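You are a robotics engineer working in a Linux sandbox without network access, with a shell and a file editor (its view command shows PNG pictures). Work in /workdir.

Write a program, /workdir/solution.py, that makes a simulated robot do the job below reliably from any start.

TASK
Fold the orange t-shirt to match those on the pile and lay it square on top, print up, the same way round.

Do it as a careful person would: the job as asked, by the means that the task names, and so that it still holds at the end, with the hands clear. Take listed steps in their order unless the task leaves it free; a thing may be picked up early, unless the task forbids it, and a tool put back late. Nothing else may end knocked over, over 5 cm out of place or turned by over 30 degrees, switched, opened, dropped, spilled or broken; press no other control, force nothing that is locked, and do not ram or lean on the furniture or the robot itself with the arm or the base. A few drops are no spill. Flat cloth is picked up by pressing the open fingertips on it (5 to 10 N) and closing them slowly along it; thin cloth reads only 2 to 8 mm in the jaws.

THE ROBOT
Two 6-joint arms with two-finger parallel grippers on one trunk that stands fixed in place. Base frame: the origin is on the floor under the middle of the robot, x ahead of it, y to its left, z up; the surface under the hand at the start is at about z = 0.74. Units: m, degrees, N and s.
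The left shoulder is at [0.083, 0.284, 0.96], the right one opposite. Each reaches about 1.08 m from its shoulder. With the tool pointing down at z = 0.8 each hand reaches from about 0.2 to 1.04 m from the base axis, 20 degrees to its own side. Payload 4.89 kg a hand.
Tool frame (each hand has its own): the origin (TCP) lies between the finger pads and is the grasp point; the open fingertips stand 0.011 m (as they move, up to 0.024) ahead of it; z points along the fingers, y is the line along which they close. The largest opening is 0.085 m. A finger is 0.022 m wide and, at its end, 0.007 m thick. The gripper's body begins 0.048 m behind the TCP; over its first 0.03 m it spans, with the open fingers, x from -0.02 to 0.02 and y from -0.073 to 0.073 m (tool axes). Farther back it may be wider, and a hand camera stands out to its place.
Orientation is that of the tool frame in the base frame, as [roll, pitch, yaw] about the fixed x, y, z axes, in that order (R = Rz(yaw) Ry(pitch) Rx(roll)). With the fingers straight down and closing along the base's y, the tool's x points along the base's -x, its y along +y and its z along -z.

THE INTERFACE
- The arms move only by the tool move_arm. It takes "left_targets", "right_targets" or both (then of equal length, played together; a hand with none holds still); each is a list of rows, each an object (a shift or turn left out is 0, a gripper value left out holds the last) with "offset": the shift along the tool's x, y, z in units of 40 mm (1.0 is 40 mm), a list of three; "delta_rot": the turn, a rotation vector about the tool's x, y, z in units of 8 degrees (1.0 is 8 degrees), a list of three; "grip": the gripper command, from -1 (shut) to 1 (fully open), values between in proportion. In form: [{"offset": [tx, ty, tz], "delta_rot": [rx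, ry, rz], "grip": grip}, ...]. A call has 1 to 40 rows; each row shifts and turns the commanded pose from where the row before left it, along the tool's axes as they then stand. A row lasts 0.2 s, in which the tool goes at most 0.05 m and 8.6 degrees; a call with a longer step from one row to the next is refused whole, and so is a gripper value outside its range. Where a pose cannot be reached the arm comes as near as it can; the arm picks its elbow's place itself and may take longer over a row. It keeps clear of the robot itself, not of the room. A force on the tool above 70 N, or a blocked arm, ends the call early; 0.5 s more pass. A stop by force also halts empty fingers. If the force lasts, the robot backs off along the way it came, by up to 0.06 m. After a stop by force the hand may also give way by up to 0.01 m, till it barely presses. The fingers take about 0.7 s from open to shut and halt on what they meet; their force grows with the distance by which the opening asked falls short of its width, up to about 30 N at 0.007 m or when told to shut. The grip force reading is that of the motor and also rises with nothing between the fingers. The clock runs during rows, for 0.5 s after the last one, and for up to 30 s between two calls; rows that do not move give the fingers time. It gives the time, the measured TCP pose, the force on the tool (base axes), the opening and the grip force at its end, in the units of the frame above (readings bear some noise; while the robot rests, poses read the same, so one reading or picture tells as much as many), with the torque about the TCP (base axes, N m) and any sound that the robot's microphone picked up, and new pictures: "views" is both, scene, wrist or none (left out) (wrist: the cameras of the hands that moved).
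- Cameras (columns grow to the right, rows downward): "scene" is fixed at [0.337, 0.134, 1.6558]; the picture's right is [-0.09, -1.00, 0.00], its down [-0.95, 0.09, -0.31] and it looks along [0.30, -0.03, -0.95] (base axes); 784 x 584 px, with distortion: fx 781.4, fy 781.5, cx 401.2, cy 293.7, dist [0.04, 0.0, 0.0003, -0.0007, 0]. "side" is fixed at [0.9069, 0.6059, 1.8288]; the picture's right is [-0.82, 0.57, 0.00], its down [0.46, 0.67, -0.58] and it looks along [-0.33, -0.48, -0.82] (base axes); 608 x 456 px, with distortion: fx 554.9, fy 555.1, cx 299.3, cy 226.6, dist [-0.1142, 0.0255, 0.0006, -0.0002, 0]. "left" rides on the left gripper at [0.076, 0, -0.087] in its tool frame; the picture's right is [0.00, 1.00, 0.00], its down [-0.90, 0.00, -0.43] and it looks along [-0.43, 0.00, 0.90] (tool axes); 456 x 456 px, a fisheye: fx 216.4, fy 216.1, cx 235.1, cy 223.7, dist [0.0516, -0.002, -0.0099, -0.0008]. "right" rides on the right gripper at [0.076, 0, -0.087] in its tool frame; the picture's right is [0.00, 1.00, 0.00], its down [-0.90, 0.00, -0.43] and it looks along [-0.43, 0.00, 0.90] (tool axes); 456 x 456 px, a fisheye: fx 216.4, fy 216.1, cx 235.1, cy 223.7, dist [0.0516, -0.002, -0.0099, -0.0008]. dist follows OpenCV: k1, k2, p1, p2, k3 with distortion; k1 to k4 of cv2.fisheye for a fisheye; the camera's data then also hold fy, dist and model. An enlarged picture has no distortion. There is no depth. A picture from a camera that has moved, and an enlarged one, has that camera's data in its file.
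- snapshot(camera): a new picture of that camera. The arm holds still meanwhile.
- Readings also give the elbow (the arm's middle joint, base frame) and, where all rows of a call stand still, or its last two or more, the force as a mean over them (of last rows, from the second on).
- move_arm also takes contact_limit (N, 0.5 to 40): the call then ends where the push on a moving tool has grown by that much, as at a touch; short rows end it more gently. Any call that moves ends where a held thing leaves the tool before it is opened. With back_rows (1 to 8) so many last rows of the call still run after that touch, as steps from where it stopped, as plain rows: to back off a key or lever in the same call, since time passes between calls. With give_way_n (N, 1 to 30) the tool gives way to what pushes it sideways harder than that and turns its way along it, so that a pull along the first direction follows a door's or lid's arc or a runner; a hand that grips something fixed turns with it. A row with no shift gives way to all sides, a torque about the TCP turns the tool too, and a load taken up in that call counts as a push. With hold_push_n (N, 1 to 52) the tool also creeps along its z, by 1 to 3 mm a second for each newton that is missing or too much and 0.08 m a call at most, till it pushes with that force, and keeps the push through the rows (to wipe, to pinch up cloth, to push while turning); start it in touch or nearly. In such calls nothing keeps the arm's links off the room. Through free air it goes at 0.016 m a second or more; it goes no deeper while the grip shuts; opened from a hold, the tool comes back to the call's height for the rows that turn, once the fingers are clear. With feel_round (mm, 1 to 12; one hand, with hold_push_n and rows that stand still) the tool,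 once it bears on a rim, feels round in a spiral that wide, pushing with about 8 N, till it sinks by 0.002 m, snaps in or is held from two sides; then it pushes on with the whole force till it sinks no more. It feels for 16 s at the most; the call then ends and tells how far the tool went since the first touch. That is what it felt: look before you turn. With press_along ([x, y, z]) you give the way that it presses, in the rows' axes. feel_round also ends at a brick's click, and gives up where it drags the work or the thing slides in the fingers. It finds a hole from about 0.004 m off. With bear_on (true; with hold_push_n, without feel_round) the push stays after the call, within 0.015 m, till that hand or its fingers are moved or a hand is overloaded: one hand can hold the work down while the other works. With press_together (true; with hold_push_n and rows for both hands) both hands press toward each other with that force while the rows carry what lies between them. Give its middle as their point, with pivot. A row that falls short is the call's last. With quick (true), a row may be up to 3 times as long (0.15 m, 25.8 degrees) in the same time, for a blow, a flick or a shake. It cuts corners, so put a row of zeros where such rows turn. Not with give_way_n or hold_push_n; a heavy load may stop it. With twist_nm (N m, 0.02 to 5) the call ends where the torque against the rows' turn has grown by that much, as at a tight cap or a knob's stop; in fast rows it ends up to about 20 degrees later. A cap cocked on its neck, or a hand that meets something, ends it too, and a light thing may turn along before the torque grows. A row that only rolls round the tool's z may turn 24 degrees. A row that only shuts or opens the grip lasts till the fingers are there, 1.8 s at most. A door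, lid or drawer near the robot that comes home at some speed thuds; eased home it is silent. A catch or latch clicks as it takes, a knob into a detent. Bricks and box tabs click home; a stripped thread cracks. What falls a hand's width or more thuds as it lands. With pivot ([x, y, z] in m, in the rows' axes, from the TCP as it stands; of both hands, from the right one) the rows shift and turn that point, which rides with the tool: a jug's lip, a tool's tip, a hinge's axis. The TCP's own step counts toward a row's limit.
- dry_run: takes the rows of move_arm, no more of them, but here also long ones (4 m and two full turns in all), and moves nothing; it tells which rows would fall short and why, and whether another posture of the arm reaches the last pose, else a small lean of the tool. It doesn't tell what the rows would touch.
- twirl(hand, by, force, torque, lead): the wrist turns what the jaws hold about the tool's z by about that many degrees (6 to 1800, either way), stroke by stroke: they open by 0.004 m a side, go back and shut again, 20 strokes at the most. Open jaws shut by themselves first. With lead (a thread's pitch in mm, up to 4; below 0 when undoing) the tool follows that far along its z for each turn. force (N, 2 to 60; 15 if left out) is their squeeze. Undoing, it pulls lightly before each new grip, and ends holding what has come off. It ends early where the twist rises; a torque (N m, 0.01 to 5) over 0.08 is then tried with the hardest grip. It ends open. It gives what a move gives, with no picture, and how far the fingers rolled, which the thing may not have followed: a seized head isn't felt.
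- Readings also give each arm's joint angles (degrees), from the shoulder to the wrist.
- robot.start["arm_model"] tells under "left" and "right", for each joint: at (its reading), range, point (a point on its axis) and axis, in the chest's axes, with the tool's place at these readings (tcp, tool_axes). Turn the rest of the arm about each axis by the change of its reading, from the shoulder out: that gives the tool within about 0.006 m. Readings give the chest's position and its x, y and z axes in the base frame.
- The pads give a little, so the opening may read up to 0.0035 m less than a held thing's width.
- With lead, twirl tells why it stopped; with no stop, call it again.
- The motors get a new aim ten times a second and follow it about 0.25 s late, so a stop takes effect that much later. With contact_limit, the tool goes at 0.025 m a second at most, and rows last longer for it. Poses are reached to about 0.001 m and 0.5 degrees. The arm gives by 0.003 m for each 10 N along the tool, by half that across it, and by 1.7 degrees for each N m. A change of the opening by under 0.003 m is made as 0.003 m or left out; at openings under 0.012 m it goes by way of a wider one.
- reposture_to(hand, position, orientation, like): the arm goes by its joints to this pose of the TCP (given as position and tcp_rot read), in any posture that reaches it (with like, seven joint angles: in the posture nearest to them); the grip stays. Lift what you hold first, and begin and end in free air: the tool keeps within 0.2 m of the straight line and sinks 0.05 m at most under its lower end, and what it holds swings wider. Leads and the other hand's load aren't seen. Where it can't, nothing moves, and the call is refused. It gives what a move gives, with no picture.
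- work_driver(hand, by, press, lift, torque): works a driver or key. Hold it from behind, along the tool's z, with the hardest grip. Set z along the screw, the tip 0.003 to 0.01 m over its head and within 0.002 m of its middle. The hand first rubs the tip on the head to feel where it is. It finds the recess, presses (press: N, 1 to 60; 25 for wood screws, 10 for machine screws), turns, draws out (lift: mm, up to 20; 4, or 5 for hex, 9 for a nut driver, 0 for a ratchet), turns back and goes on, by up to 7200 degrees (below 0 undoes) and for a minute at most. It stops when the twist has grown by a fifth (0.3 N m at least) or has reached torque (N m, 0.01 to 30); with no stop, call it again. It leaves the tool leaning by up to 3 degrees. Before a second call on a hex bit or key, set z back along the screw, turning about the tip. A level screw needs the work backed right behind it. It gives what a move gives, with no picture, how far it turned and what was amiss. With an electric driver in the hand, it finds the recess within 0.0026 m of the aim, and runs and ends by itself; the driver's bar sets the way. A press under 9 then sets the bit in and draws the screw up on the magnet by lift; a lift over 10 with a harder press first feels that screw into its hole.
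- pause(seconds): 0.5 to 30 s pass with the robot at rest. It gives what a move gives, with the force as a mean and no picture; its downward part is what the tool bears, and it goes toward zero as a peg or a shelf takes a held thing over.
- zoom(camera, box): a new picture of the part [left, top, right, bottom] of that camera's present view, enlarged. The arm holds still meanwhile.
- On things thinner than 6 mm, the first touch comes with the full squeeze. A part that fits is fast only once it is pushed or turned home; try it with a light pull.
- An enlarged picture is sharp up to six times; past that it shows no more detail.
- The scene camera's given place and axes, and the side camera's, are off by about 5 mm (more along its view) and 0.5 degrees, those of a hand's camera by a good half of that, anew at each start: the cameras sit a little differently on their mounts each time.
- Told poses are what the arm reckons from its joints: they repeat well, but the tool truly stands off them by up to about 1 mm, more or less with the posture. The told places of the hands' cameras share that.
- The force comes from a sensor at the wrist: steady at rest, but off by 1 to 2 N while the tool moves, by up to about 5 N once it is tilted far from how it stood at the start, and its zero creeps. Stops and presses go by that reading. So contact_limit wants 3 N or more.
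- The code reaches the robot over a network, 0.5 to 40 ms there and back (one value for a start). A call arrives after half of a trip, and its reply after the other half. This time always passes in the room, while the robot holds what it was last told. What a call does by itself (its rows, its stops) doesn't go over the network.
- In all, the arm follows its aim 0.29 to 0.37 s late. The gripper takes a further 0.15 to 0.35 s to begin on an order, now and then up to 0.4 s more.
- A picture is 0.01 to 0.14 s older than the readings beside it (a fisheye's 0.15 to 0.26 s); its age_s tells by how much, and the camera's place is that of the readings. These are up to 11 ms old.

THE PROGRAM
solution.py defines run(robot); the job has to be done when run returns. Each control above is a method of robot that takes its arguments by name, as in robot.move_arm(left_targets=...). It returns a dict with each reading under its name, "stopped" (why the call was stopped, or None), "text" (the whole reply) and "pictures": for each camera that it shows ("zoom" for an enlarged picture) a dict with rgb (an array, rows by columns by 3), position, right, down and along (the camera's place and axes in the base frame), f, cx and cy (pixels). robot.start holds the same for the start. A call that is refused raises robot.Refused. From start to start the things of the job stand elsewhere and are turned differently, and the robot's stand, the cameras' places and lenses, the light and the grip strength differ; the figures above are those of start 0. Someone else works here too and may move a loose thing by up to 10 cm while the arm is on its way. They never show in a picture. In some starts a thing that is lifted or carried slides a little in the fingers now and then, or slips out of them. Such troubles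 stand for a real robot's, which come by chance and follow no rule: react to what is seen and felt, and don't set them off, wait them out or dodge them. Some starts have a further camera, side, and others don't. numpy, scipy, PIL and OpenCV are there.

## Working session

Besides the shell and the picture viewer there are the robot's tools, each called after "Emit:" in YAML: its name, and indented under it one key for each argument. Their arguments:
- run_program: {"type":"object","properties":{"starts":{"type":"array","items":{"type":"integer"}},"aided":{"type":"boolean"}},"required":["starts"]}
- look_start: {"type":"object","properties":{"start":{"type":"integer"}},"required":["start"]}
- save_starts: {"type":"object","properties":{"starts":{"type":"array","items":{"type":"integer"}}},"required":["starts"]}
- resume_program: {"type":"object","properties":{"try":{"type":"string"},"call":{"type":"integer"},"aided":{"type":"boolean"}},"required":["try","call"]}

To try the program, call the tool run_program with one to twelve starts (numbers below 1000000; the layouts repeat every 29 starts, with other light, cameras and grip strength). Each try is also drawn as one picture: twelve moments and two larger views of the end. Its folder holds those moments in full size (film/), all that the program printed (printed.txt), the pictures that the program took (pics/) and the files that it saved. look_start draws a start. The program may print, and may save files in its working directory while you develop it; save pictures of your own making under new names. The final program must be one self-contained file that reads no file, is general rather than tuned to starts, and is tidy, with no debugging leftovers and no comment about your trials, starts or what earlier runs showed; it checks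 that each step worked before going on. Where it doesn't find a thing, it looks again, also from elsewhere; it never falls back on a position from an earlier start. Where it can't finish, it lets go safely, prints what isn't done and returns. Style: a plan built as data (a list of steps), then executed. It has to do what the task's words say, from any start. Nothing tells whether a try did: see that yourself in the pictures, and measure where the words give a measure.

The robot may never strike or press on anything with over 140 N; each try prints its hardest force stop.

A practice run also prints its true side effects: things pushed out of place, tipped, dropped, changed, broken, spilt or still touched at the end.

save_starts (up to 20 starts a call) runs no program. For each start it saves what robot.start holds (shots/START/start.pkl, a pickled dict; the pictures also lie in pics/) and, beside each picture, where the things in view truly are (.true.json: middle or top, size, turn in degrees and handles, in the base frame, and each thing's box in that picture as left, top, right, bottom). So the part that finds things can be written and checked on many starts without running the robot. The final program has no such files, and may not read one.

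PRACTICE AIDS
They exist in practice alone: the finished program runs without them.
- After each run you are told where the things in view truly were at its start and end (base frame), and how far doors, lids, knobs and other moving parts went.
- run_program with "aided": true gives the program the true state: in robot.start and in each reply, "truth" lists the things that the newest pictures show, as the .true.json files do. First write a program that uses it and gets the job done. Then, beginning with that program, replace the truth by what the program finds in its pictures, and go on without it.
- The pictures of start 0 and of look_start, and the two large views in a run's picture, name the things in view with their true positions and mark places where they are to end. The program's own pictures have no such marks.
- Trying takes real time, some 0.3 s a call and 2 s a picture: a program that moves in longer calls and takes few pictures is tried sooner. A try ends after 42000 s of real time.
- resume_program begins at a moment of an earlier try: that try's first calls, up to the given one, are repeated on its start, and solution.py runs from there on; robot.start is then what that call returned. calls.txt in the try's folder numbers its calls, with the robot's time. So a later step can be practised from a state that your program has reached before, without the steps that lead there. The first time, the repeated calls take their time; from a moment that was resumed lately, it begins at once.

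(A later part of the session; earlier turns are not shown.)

View /workdir/view/a.jpg

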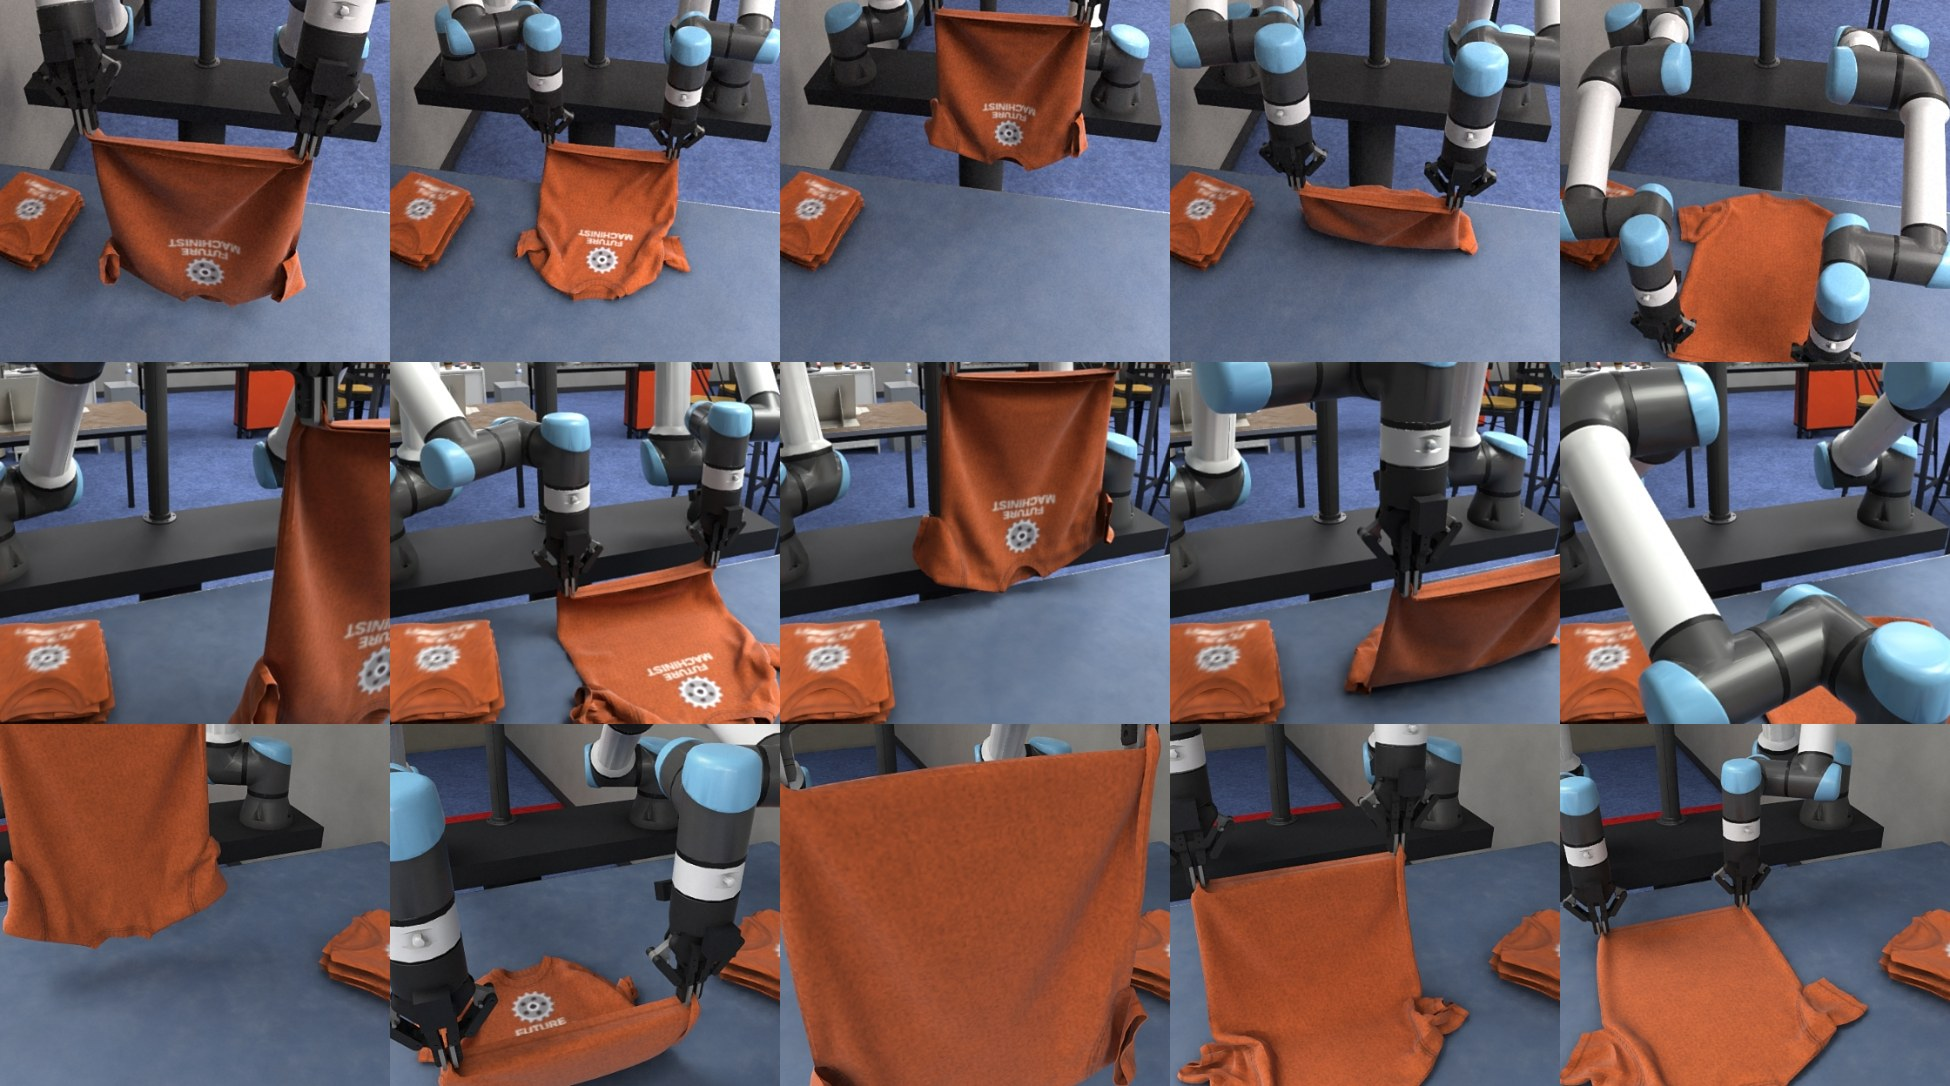

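```bash
cd /workdir && wc -l src/*.py && cat src/a_motion.py
```

```text
  327 src/a_motion.py
  264 src/b_sight.py
  610 src/c_job.py
   17 src/emuflat.py
   10 src/mess.py
   23 src/v1.py
   83 src/z_dev.py
 1334 total
"""Fold the loose t-shirt like those on the pile and lay it square on top of them.

The shirt is hung from a tip, spread, laid flat with its print down, folded at the
sides and at the hem, and turned over onto the pile. PLAN, at the end, lists the steps.
Units are metres and degrees, in the base frame.
"""
from contextlib import suppress
from dataclasses import dataclass, replace
from typing import Callable, NamedTuple, Optional

import cv2
import numpy as np
from scipy import ndimage
from scipy.spatial.transform import Rotation

HANDS = ("left", "right")
SIDE = {"left": 1, "right": -1}
OTHER = {"left": "right", "right": "left"}
TABLE_Z = 0.74


class Setback(Exception):
    """A step didn't work. `resume` names the step to go on from, if not the usual one."""

    def __init__(self, what, resume=None):
        super().__init__(what)
        self.resume = resume


class Miss(Setback):
    """A pinch caught nothing, so the cloth lies as it lay."""


def unit(vector):
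    return np.asarray(vector, float) / np.linalg.norm(vector)


def heading(direction):
    return np.degrees(np.arctan2(direction[1], direction[0]))


def direction_of(angle):
    return np.array([np.cos(np.radians(angle)), np.sin(np.radians(angle))])


@dataclass(frozen=True)
class Frame:
    """Level shirt coordinates: v runs from the collar down, u across to the robot's left."""

    origin: np.ndarray
    angle: float

    @property
    def along(self):
        return direction_of(self.angle)

    @property
    def across(self):
        return direction_of(self.angle + np.copysign(90, self.along[0]))

    def at(self, u, v):
        return self.origin + np.multiply.outer(u, self.across) + np.multiply.outer(v, self.along)

    def coords(self, xy):
        return (xy - self.origin) @ self.across, (xy - self.origin) @ self.along


# ---------------------------------------------------------------- the arms

FULL_OPENING = 0.085
CAMERA_IN_TOOL = np.array([0.076, 0, -0.087])
MAX_STRETCH = 0.806     # of upper arm and forearm together, with a little to spare
MAX_LEAN = 80
ROW_SHIFT, ROW_TURN = 0.048, 8.4
ROWS_PER_CALL = 16


class Goal(NamedTuple):
    """Where a hand is to be at the end of a leg; what is None stays as it is."""

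    position: Optional[np.ndarray] = None
    rotation: Optional[Rotation] = None
    opening: Optional[float] = None


def arm_base(hand):
    return np.array([0.06, SIDE[hand] * 0.42, 0.96])


def in_reach(hand, position, rotation):
    fingers = rotation.apply([0, 0, 1])
    wrist = position - 0.242 * fingers - arm_base(hand)
    offset = np.degrees(np.arcsin(min(1, 0.134 / np.hypot(*wrist[:2]))))
    out = np.append(direction_of(heading(wrist) + SIDE[hand] * offset), 0)
    forearm_end = wrist - 0.0997 * unit(np.cross(fingers, [-out[1], out[0], 0]))
    return np.hypot(forearm_end @ out, forearm_end[2]) <= MAX_STRETCH


def pointing_down(yaw):
    return Rotation.from_euler("xyz", [180, 0, 180 + yaw], degrees=True)


def leaned(rotation, angle, towards):
    """The rotation, turned so that the fingers point `angle` towards a level direction."""
    axis = np.array([towards[1], -towards[0], 0])
    return Rotation.from_rotvec(np.radians(angle) * axis) * rotation


def closing_yaw(direction, near=0.0):
    """The yaw that shuts the jaws along a level line: of the two, the one nearer to `near`."""
    return (heading(direction) - near) % 180 - 90 + near


def fingertip(opening):
    """How far the fingertips stand ahead of the TCP."""
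    return np.interp(opening, [0, 0.02, 0.04, 0.06, 0.085], [0.0242, 0.0243, 0.0228, 0.019, 0.011])


def lowest_part(rotation, opening):
    """How far the hand reaches down below its TCP."""
    corners = np.array([[0.011, opening / 2 + 0.007, fingertip(opening)], [0.02, 0.073, -0.048]])
    up = rotation.inv().apply([0, 0, 1])
    return max(*(corners[:, :2] @ np.abs(up[:2]) - corners[:, 2] * up[2]), 0.025 - CAMERA_IN_TOOL @ up)


def holding(hand, xy, z, rotation, floor=TABLE_Z):
    """The goal that has the fingertips at a place, leaning out as far as the reach asks."""
    outward = unit(xy - arm_base(hand)[:2])
    for lean in range(0, MAX_LEAN + 1, 2):
        turned = leaned(rotation, lean, outward)
        position = np.append(xy, z) - turned.apply([0, 0, fingertip(0)])
        position[2] = max(position[2], floor + 0.003 + lowest_part(turned, 0.03))
        if in_reach(hand, position, turned):
            return Goal(position, turned)
    return None


def touching(xy, z, rotation, opening):
    """The goal that has the fingertips over a place and the hand's lowest part at height z."""
    position = np.append(xy, 0) - rotation.apply([0, 0, fingertip(opening)])
    position[2] = z + lowest_part(rotation, opening)
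    return Goal(position, rotation, opening)


def parked(hand):
    return Goal(np.array([0.45, SIDE[hand] * 0.52, 1.15]), pointing_down(0), FULL_OPENING)


def viewing(hand, xy, height):
    """The goal that has the hand's camera over a place, leaning out as far as the reach asks."""
    outward = unit(xy - arm_base(hand)[:2])
    for lean in range(0, MAX_LEAN + 1, 3):
        tilt = leaned(Rotation.identity(), lean, outward)
        rotation = tilt * pointing_down(0)
        position = np.append(xy, TABLE_Z) + tilt.apply([0, 0, height]) - rotation.apply(CAMERA_IN_TOOL)
        if in_reach(hand, position, rotation):
            return Goal(position, rotation, FULL_OPENING)
    return None


class Arms:
    """Moves the hands through goals in the base frame."""

    def __init__(self, robot):
        self.robot = robot
        self.reading = robot.start
        self.aim = {hand: self.measured(hand) for hand in HANDS}

    def measured(self, hand):
        rotation = Rotation.from_euler("xyz", self.reading[hand + "_tcp_rot"], degrees=True)
        return Goal(np.array(self.reading[hand + "_position"], float), rotation)

    def tip(self, hand):
        return self.aim[hand].position + self.aim[hand].rotation.apply([0, 0, fingertip(0)])

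    def span(self):
        return np.linalg.norm(self.tip("left") - self.tip("right"))

    def opening(self, hand):
        return self.reading[hand + "_gripper_width"]

    def shifted(self, hand, shift):
        """A goal shifted by that much, or by as much of it as the reach allows."""
        position, rotation, _ = self.aim[hand]
        parts = (part for part in np.linspace(1, 0, 11) if in_reach(hand, position + part * shift, rotation))
        return Goal(position + next(parts, 0) * shift)

    def raised(self, hand, height):
        """A goal that much higher, drawn back along the fingers where the reach asks."""
        position, rotation, _ = self.aim[hand]
        position = position + [0, 0, height]
        inward = unit(arm_base(hand) - position) * [1, 1, 0]
        for _ in range(30):
            if in_reach(hand, position, rotation):
                break
            position = position + 0.005 * inward
        return Goal(position)

    def rows(self, legs):
        """Each hand's rows for the legs, and the goals at which they end."""
        hands = [hand for hand in HANDS if any(hand in leg for leg in legs)]
        rows = {hand: [] for hand in hands}
        now = {hand: self.aim[hand] for hand in hands}
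        for leg in legs:
            moves, count = {}, leg.get("rows", 1)
            for hand in hands:
                goal = leg.get(hand, Goal())
                if goal is None:
                    raise Setback(f"the {hand} hand can't reach where it has to go")
                start, turned, _ = now[hand]
                shift = np.zeros(3) if goal.position is None else goal.position - start
                turn = Rotation.identity() if goal.rotation is None else turned.inv() * goal.rotation
                moves[hand] = shift, turn.as_rotvec(), goal.opening
                size = max(np.linalg.norm(shift) / ROW_SHIFT, np.degrees(turn.magnitude()) / ROW_TURN)
                count = max(count, int(np.ceil(size / leg.get("pace", 1) - 1e-6)))
            for hand, (shift, turn, opening) in moves.items():
                start, turned, _ = now[hand]
                for _ in range(count):
                    row = {"offset": (turned.inv().apply(shift) / count / 0.04).tolist(),
                           "delta_rot": (np.degrees(turn) / count / 8).tolist()}
                    if opening is not None:
                        row["grip"] = 2 * opening / FULL_OPENING - 1
                    rows[hand].append(row)
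                    turned = turned * Rotation.from_rotvec(turn / count)
                now[hand] = Goal(start + shift, turned)
        return rows, now

    def move(self, *legs, **options):
        """Play legs, each {hand: Goal}, with "rows" (at least so many) and "pace" (up to 3).

        Tells whether a contact_limit ended the move; any other stop is a setback.
        """
        rows, ends = self.rows(legs)
        if any(leg.get("pace", 1) > 1 for leg in legs):
            options["quick"] = True
        count = len(next(iter(rows.values())))
        size = int(np.ceil(count / np.ceil(count / ROWS_PER_CALL)))
        for first in range(0, count, size):
            targets = {hand + "_targets": rows[hand][first:first + size] for hand in rows}
            try:
                self.reading = self.robot.move_arm(**targets, **options)
                stop = self.reading["stopped"]
            except self.robot.Refused as refusal:
                self.reading = self.robot.pause(seconds=0.5)
                stop = f"a move was refused: {refusal}"
            if stop:
                self.aim.update({hand: self.measured(hand) for hand in rows})
                if "contact_limit" in options and "force" in stop:
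                    return True
                raise Setback(stop)
        for hand, end in ends.items():
            in_the_air = end.position[2] > TABLE_Z + 0.1
            self.aim[hand] = end._replace(position=self.measured(hand).position) if in_the_air else end
        return False

    def check_grip(self, hands, trouble=Setback):
        empty = [hand for hand in hands if self.opening(hand) < 0.0004]
        if empty:
            raise trouble(f"no cloth in the {' and the '.join(empty)} hand")

    def park(self, hands=HANDS):
        """Take the hands up and out to their sides, open."""
        self.move({hand: self.raised(hand, max(0, 0.92 - self.tip(hand)[2])) for hand in hands},
                  {**{hand: parked(hand) for hand in hands}, "pace": 2})


@dataclass
class Bite:
    """A pinch: where the jaws meet, the yaws that will do, how much cloth lies there, and the least lean."""

    point: np.ndarray
    yaws: tuple
    opening: float = 0.035
    thickness: float = 0.0
    floor: float = TABLE_Z
    lean: int = 0


def bite_goal(hand, bite):
    """The goal with both open fingertips on the cloth, leaning about their line if need be.

    Also gives the hand's rotation without that further lean.
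    """
    for lean in range(bite.lean, 46, 3):
        for yaw in bite.yaws:
            towards = direction_of(yaw)
            towards *= np.sign(towards @ (bite.point - arm_base(hand)[:2]))
            rotation = leaned(pointing_down(yaw), lean, towards)
            goal = touching(bite.point, bite.floor + bite.thickness, rotation, bite.opening)
            if in_reach(hand, goal.position + [0, 0, 0.01], rotation):
                return goal, leaned(pointing_down(yaw), bite.lean, towards)
    raise Setback(f"the cloth lies out of the {hand} hand's reach")


def pinch(arms, bites, alone=False):
    """Press the open fingertips on the cloth and shut them along it. Gives the rotations to carry it with.

    With `alone`, the other hand goes out of the way.
    """
    goals, rotations = {}, {}
    for hand, bite in bites.items():
        goals[hand], rotations[hand] = bite_goal(hand, bite)

    def above(height):
        return {hand: goal._replace(position=goal.position - goal.rotation.apply([0, 0, height]))
                for hand, goal in goals.items()}

    away = {OTHER[hand]: parked(OTHER[hand]) for hand in bites if alone}
    arms.move({**above(0.11), **away, "pace": 2})
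    arms.move(above(0.015), goals, {hand: Goal() for hand in goals},
              {hand: Goal(opening=0.013 + 2 * bites[hand].thickness) for hand in goals})
    grown = {hand: fingertip(0) - fingertip(bite.opening) for hand, bite in bites.items()}
    arms.move({hand: Goal(goals[hand].position + [0, 0, grown[hand] + 0.0005], opening=0) for hand in goals},
              {hand: Goal(opening=0) for hand in goals})
    arms.check_grip(goals, Miss)
    return rotations


def let_go(arms, hands, onward=None):
    """Open the jaws and draw them up. Jaws that shut along `onward` first stroke the pinched edge down that way."""
    strokers = [hand for hand in hands
                if onward is not None and abs(arms.aim[hand].rotation.apply([0, 1, 0])[:2] @ onward) > 0.7]
    legs = [{hand: Goal(opening=0.022 if hand in strokers else 0.04) for hand in hands}]
    if strokers:
        legs += [{}, {hand: arms.shifted(hand, np.append(0.04 * onward, 0.002)) for hand in strokers}]
    arms.move(*legs)
    arms.move({hand: arms.raised(hand, 0.09)._replace(opening=0.04) for hand in hands})
```

```bash
cd /workdir && cat src/b_sight.py
```

```text
# ---------------------------------------------------------------- the pictures

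# Half the outline of the flat shirt, as (u, v) from the middle between the neck's ends.
NECK, CUFF, HEM = (0.053, 0.0), (0.267, 0.122), (0.173, 0.476)
DIAGONAL = np.hypot(CUFF[0] + HEM[0], HEM[1] - CUFF[1])


def outline(*corners, spacing=0.01):
    """Points along a run of the shirt's edge and along its mirror image, as arrays u and v."""
    runs = [np.linspace(a, b, max(2, int(np.hypot(*np.subtract(a, b)) / spacing)), endpoint=False)
            for a, b in zip(corners, corners[1:])]
    u, v = np.vstack(runs).T
    return np.array([np.r_[u, -u], np.r_[v, v]])


COLLAR_EDGE = outline((0, 0.01), (0.02, 0.01), NECK, (0.11, 0.027))
SIDE_EDGE = outline((HEM[0], 0.25), (HEM[0], 0.44))
HEM_EDGE = outline((0.09, HEM[1]), (0, HEM[1]))


def one_side(edge, side):
    return edge[:, side * edge[0] > 0]


def project(picture, points):
    """Column and row of points in a hand camera's fisheye picture, and their angle off its axis."""
    rays = points - np.asarray(picture["position"])
    x, y, z = (rays @ np.asarray(picture[axis]) for axis in ("right", "down", "along"))
    radius = np.hypot(x, y) + 1e-9
    angle = np.arctan2(radius, z)
    scale = angle * np.polyval([*picture["dist"][::-1], 1], angle ** 2) / radius
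    return picture["f"] * x * scale + picture["cx"], picture["fy"] * y * scale + picture["cy"], angle


class Map:
    """A hand camera's picture redrawn as a square map of the level plane at height z."""

    def __init__(self, picture, middle, half, z, cell=0.002):
        self.picture, self.z, self.cell = picture, z, cell
        self.corner = np.asarray(middle, float) - half
        count = int(2 * half / cell)
        self.xy = self.corner + cell * np.indices((count, count)).transpose(1, 2, 0)
        column, row, angle = project(picture, np.dstack([self.xy, np.full((count, count), z)]))
        right, down = (column - picture["cx"]) / picture["f"], (row - picture["cy"]) / picture["f"]
        clear_of_fingers = (down < 0.11) | (down < 0.45) & (np.abs(right) < 0.27)
        self.seen = (angle < 1.02) & (row > 1) & clear_of_fingers
        image = cv2.GaussianBlur(np.asarray(picture["rgb"], np.float32), (0, 0), 0.6)
        self.rgb = cv2.remap(image, column.astype(np.float32), row.astype(np.float32), cv2.INTER_LINEAR)
        red, green, blue = self.rgb.transpose(2, 0, 1)
        self.redness = (red - blue) / (red + green + blue + 20)
        self.orange = self.seen & (self.redness > 0.17) & (green > blue)

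    def sample(self, layer, xy):
        cells = np.moveaxis((xy - self.corner) / self.cell, -1, 0)
        values = ndimage.map_coordinates(layer, cells.reshape(2, -1), output=float, order=1, mode="nearest")
        return values.reshape(cells.shape[1:])

    def inside(self, points):
        """The cells within the convex hull of some points."""
        hull = cv2.convexHull(np.round((points - self.corner) / self.cell)[:, ::-1].astype(np.int32))
        return cv2.fillConvexPoly(np.zeros(self.seen.shape, np.uint8), hull, 1) > 0

    def cover(self, xy, z):
        """The cells that a convex thing hides, from the map's plane up to height z."""
        camera = np.asarray(self.picture["position"])
        top = camera[:2] + (xy - camera[:2]) * (camera[2] - self.z) / (camera[2] - z)
        return self.inside(np.vstack([xy, top]))


class Patch:
    """The biggest patch of cloth in a map, among the allowed cells."""

    def __init__(self, plane, allowed=True):
        self.plane = plane
        orange = ndimage.binary_opening(plane.orange & allowed)
        labels, count = ndimage.label(ndimage.binary_fill_holes(ndimage.binary_closing(orange, iterations=2)))
        sizes = np.bincount(labels.ravel())[1:] * plane.cell ** 2
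        if count == 0 or sizes.max() < 0.008:
            raise Setback("the shirt isn't to be seen")
        self.mask = labels == sizes.argmax() + 1
        self.area = sizes.max()
        self.print_area = np.sum(ndimage.binary_erosion(self.mask, iterations=3) & ~orange) * plane.cell ** 2
        self.points = plane.xy[self.mask]
        self.middle = self.points.mean(axis=0)
        depth = ndimage.distance_transform_edt(self.mask) - ndimage.distance_transform_edt(~self.mask)
        self.depth_map = (depth - 0.5 * np.sign(depth)) * plane.cell

    def depth(self, xy):
        """How far points lie inside the cloth's edge; below zero outside it."""
        return self.plane.sample(self.depth_map, xy)

    def tip(self, distances):
        """The tip where a measure of the cloth's points is greatest, and the way in from it."""
        nearby = np.linalg.norm(self.points - self.points[distances.argmax()], axis=1) < 0.05
        point = self.points[nearby & (distances > distances.max() - 0.003)].mean(axis=0)
        return point, unit(self.points[nearby].mean(axis=0) - point)

    def fit(self, guess, edge, shift=0.06, turn=20):
        """The frame near a guess that lays the shirt's edge on the cloth's."""
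        u, v = edge
        for _ in range(4):
            steps = np.linspace(-1, 1, 9)
            pivot = guess.at(0, v.mean())
            shifts = shift * np.dstack(np.meshgrid(steps, steps)).reshape(-1, 2)
            frames = [Frame(pivot - v.mean() * direction_of(angle), angle) for angle in guess.angle + turn * steps]
            points = np.array([frame.at(u, v) for frame in frames])[:, None] + shifts[None, :, None]
            misfit = np.mean(np.minimum(np.abs(self.depth(points)), max(0.015, shift / 2)) ** 2, axis=2)
            i, j = np.unravel_index(misfit.argmin(), misfit.shape)
            guess, shift, turn = Frame(frames[i].origin + shifts[j], frames[i].angle), shift / 3, turn / 3
        return guess

    def misfit(self, frame, edge):
        """How far the cloth's edge lies from a piece of the shirt's, on average."""
        return np.sqrt(np.mean(self.depth(frame.at(*edge)) ** 2))

    def sides(self, frame, v):
        """The least and the greatest u of the cloth at about v."""
        us, vs = frame.coords(self.points)
        us = us[np.abs(vs - v) < 0.006]
        if not len(us):
            raise Setback("the shirt is shorter than it should be")
        return us.min(), us.max()

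    def ends(self, frame, u):
        """The least and the greatest v of the cloth at about u."""
        us, vs = frame.coords(self.points)
        vs = vs[np.abs(us - u) < 0.006]
        if not len(vs):
            raise Setback("the shirt is narrower than it should be")
        return vs.min(), vs.max()


def hem_corners(cloth):
    """The hem's corners, each with the way in from it, for the hand on its side; None unless the hem lies open."""
    edge = outline((HEM[0], HEM[1] - 0.17), HEM, (0, HEM[1]))
    fits = []
    for angle in range(0, 360, 20):
        frame = Frame(cloth.middle, angle)
        u, v = frame.coords(cloth.points)
        hem = np.percentile(v, 96)
        frame = cloth.fit(Frame(frame.at(u[v > hem - 0.15].mean(), hem - HEM[1]), angle), edge)
        if cloth.misfit(frame, edge) < 0.008 and frame.coords(cloth.points)[1].max() < HEM[1] + 0.03:
            fits.append(frame)
    if not fits:
        return None
    body = min(fits, key=lambda frame: cloth.misfit(frame, edge))
    u, v = body.coords(cloth.points)
    return {hand: cloth.tip((v + SIDE[hand] * u) * (v > HEM[1] - 0.06)) for hand in HANDS}


def print_pattern(angle, cell):
    """How pale the chest is round the print's gear, with the text towards `angle`."""
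    count = int(0.1 / cell)
    xy = cell * (np.indices((2 * count + 1,) * 2).transpose(1, 2, 0) - count)
    u, v = Frame(np.zeros(2), angle).coords(xy)
    text = (np.abs(v - 0.052) < 0.008) & (np.abs(u) < 0.042) | (np.abs(v - 0.074) < 0.008) & (np.abs(u) < 0.061)
    pale = ndimage.gaussian_filter((np.hypot(u, v) < 0.034) + 0.6 * text, 0.003 / cell)
    chest = (np.abs(u) < 0.08) & (np.hypot(u, v) < 0.095)
    pale = (pale - pale[chest].mean()) * chest
    return (pale / np.sum(pale ** 2)).astype(np.float32)


def find_print(plane, angles):
    """The frame at the gear of the print that matches best, and how well it does (about 1)."""
    pale = np.where(plane.seen, np.clip(1 - plane.redness / 0.4, 0, 1), 1).astype(np.float32)
    ringed = ndimage.uniform_filter(plane.orange.astype(np.float32), int(0.15 / plane.cell)) > 0.5
    border = int(0.1 / plane.cell)
    ringed &= np.pad(np.ones(np.subtract(pale.shape, 2 * border), bool), border)
    best = Frame(plane.corner, 0.0), 0.0
    for angle in angles:
        match = cv2.filter2D(pale, -1, print_pattern(angle, plane.cell)) * ringed
        if match.max() > best[1]:
            best = Frame(plane.xy[np.unravel_index(match.argmax(), match.shape)], angle), match.max()
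    return best


def rise_of(spots, pictures, z):
    """How far above height z a thing lies that two pictures show at these spots of that plane, and where."""
    cameras = [np.asarray(picture["position"]) for picture in pictures]
    slopes = [(spot - camera[:2]) / (camera[2] - z) for spot, camera in zip(spots, cameras)]
    apart = slopes[0] - slopes[1]
    rise = (spots[0] - spots[1]) @ apart / (apart @ apart)
    return rise, spots[0] - rise * slopes[0]


@dataclass(frozen=True)
class Pile:
    """The pile: the frame at its middle, its size, the height of its top and the v of its print's gear."""

    frame: Frame
    width: float
    length: float
    top: float
    gear: float

    def corners(self, margin=0.0):
        return self.frame.at(np.array([1, 1, -1, -1]) * (self.width / 2 + margin),
                             np.array([1, -1, -1, 1]) * (self.length / 2 + margin))

    def distance(self, xy):
        u, v = self.frame.coords(xy)
        return np.hypot(np.maximum(np.abs(u) - self.width / 2, 0), np.maximum(np.abs(v) - self.length / 2, 0))

    def moved(self, shift):
        return replace(self, frame=Frame(self.frame.origin + shift, self.frame.angle))


def spot_print(pictures, z):
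    """The frame at the gear of the clearest print, anywhere in the pictures."""
    found = [find_print(Map(picture, (0.65, 0), 0.75, z, 0.005), range(0, 360, 10)) for picture in pictures]
    gear, match = max(found, key=lambda pair: pair[1])
    if match < 0.5:
        raise Setback("the pile isn't to be seen")
    return gear


def place_print(pictures, near, z):
    """The frame at the gear and its height, from two pictures of one camera. `near` and z are guesses."""
    found = [find_print(Map(picture, near.origin, 0.27, z), near.angle + np.arange(-30, 31, 3))
             for picture in pictures]
    if min(match for _, match in found) < 0.5:
        raise Setback("the pile's print isn't to be seen")
    gears = [find_print(Map(picture, gear.origin, 0.115, z, 0.001), gear.angle + np.arange(-3, 3.1))[0]
             for picture, (gear, _) in zip(pictures, found)]
    rise, spot = rise_of([gear.origin for gear in gears], pictures, z)
    if not TABLE_Z < z + rise < TABLE_Z + 0.2:
        raise Setback("the two pictures of the pile don't agree")
    return Frame(spot, np.mean([gear.angle for gear in gears])), z + rise


def measure_pile(picture, gear, top):
    """The pile round its print, as a picture from above shows it."""
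    plane = Map(picture, gear.origin, 0.2, top - 0.015)
    u, v = gear.coords(plane.xy)
    cloth = Patch(plane, (np.abs(u) < 0.14) & (np.abs(v) < 0.16))
    right, left = np.median([cloth.sides(gear, v) for v in np.linspace(-0.08, 0.04, 7)], axis=0)
    collars, folds = np.transpose([cloth.ends(gear, u) for u in np.linspace(-0.06, 0.06, 7)])
    collar, fold = collars.min(), np.median(folds)
    middle = (collar + fold) / 2
    return Pile(Frame(gear.at(0, middle), gear.angle), left - right, fold - collar, top, -middle)


def find_table(pictures, on_it):
    """The table's least and greatest (x, y): the first long straight edges round a point on it."""
    cell = 0.004
    planes = [Map(picture, on_it, 1.2, TABLE_Z, cell) for picture in pictures]
    middle = len(planes[0].seen) // 2
    bounds = np.array([on_it - 1.2, on_it + 1.2])
    for axis, width in ((0, 0.45), (1, 0.15)):
        band = slice(middle - int(width / cell), middle + int(width / cell))
        contrast = 0
        for plane in planes:
            bare = plane.seen & ~ndimage.binary_dilation(plane.orange, iterations=12)
            image = np.moveaxis(np.where(bare[..., None], np.log(plane.rgb + 10), np.nan), axis, 0)[:, band]
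            step = np.ma.masked_invalid(np.roll(image, 1, axis=0) - np.roll(image, -1, axis=0))
            typical = np.abs(np.ma.median(step, axis=1).filled(0)) * (step.count(axis=1) > 30)
            contrast = np.maximum(contrast, typical.max(axis=1))
        for end, way in enumerate((-1, 1)):
            edges = np.flatnonzero(contrast[middle::way] > 0.1)
            if len(edges):
                bounds[end, axis] = on_it[axis] + way * (edges[0] + 1) * cell
    return bounds
```

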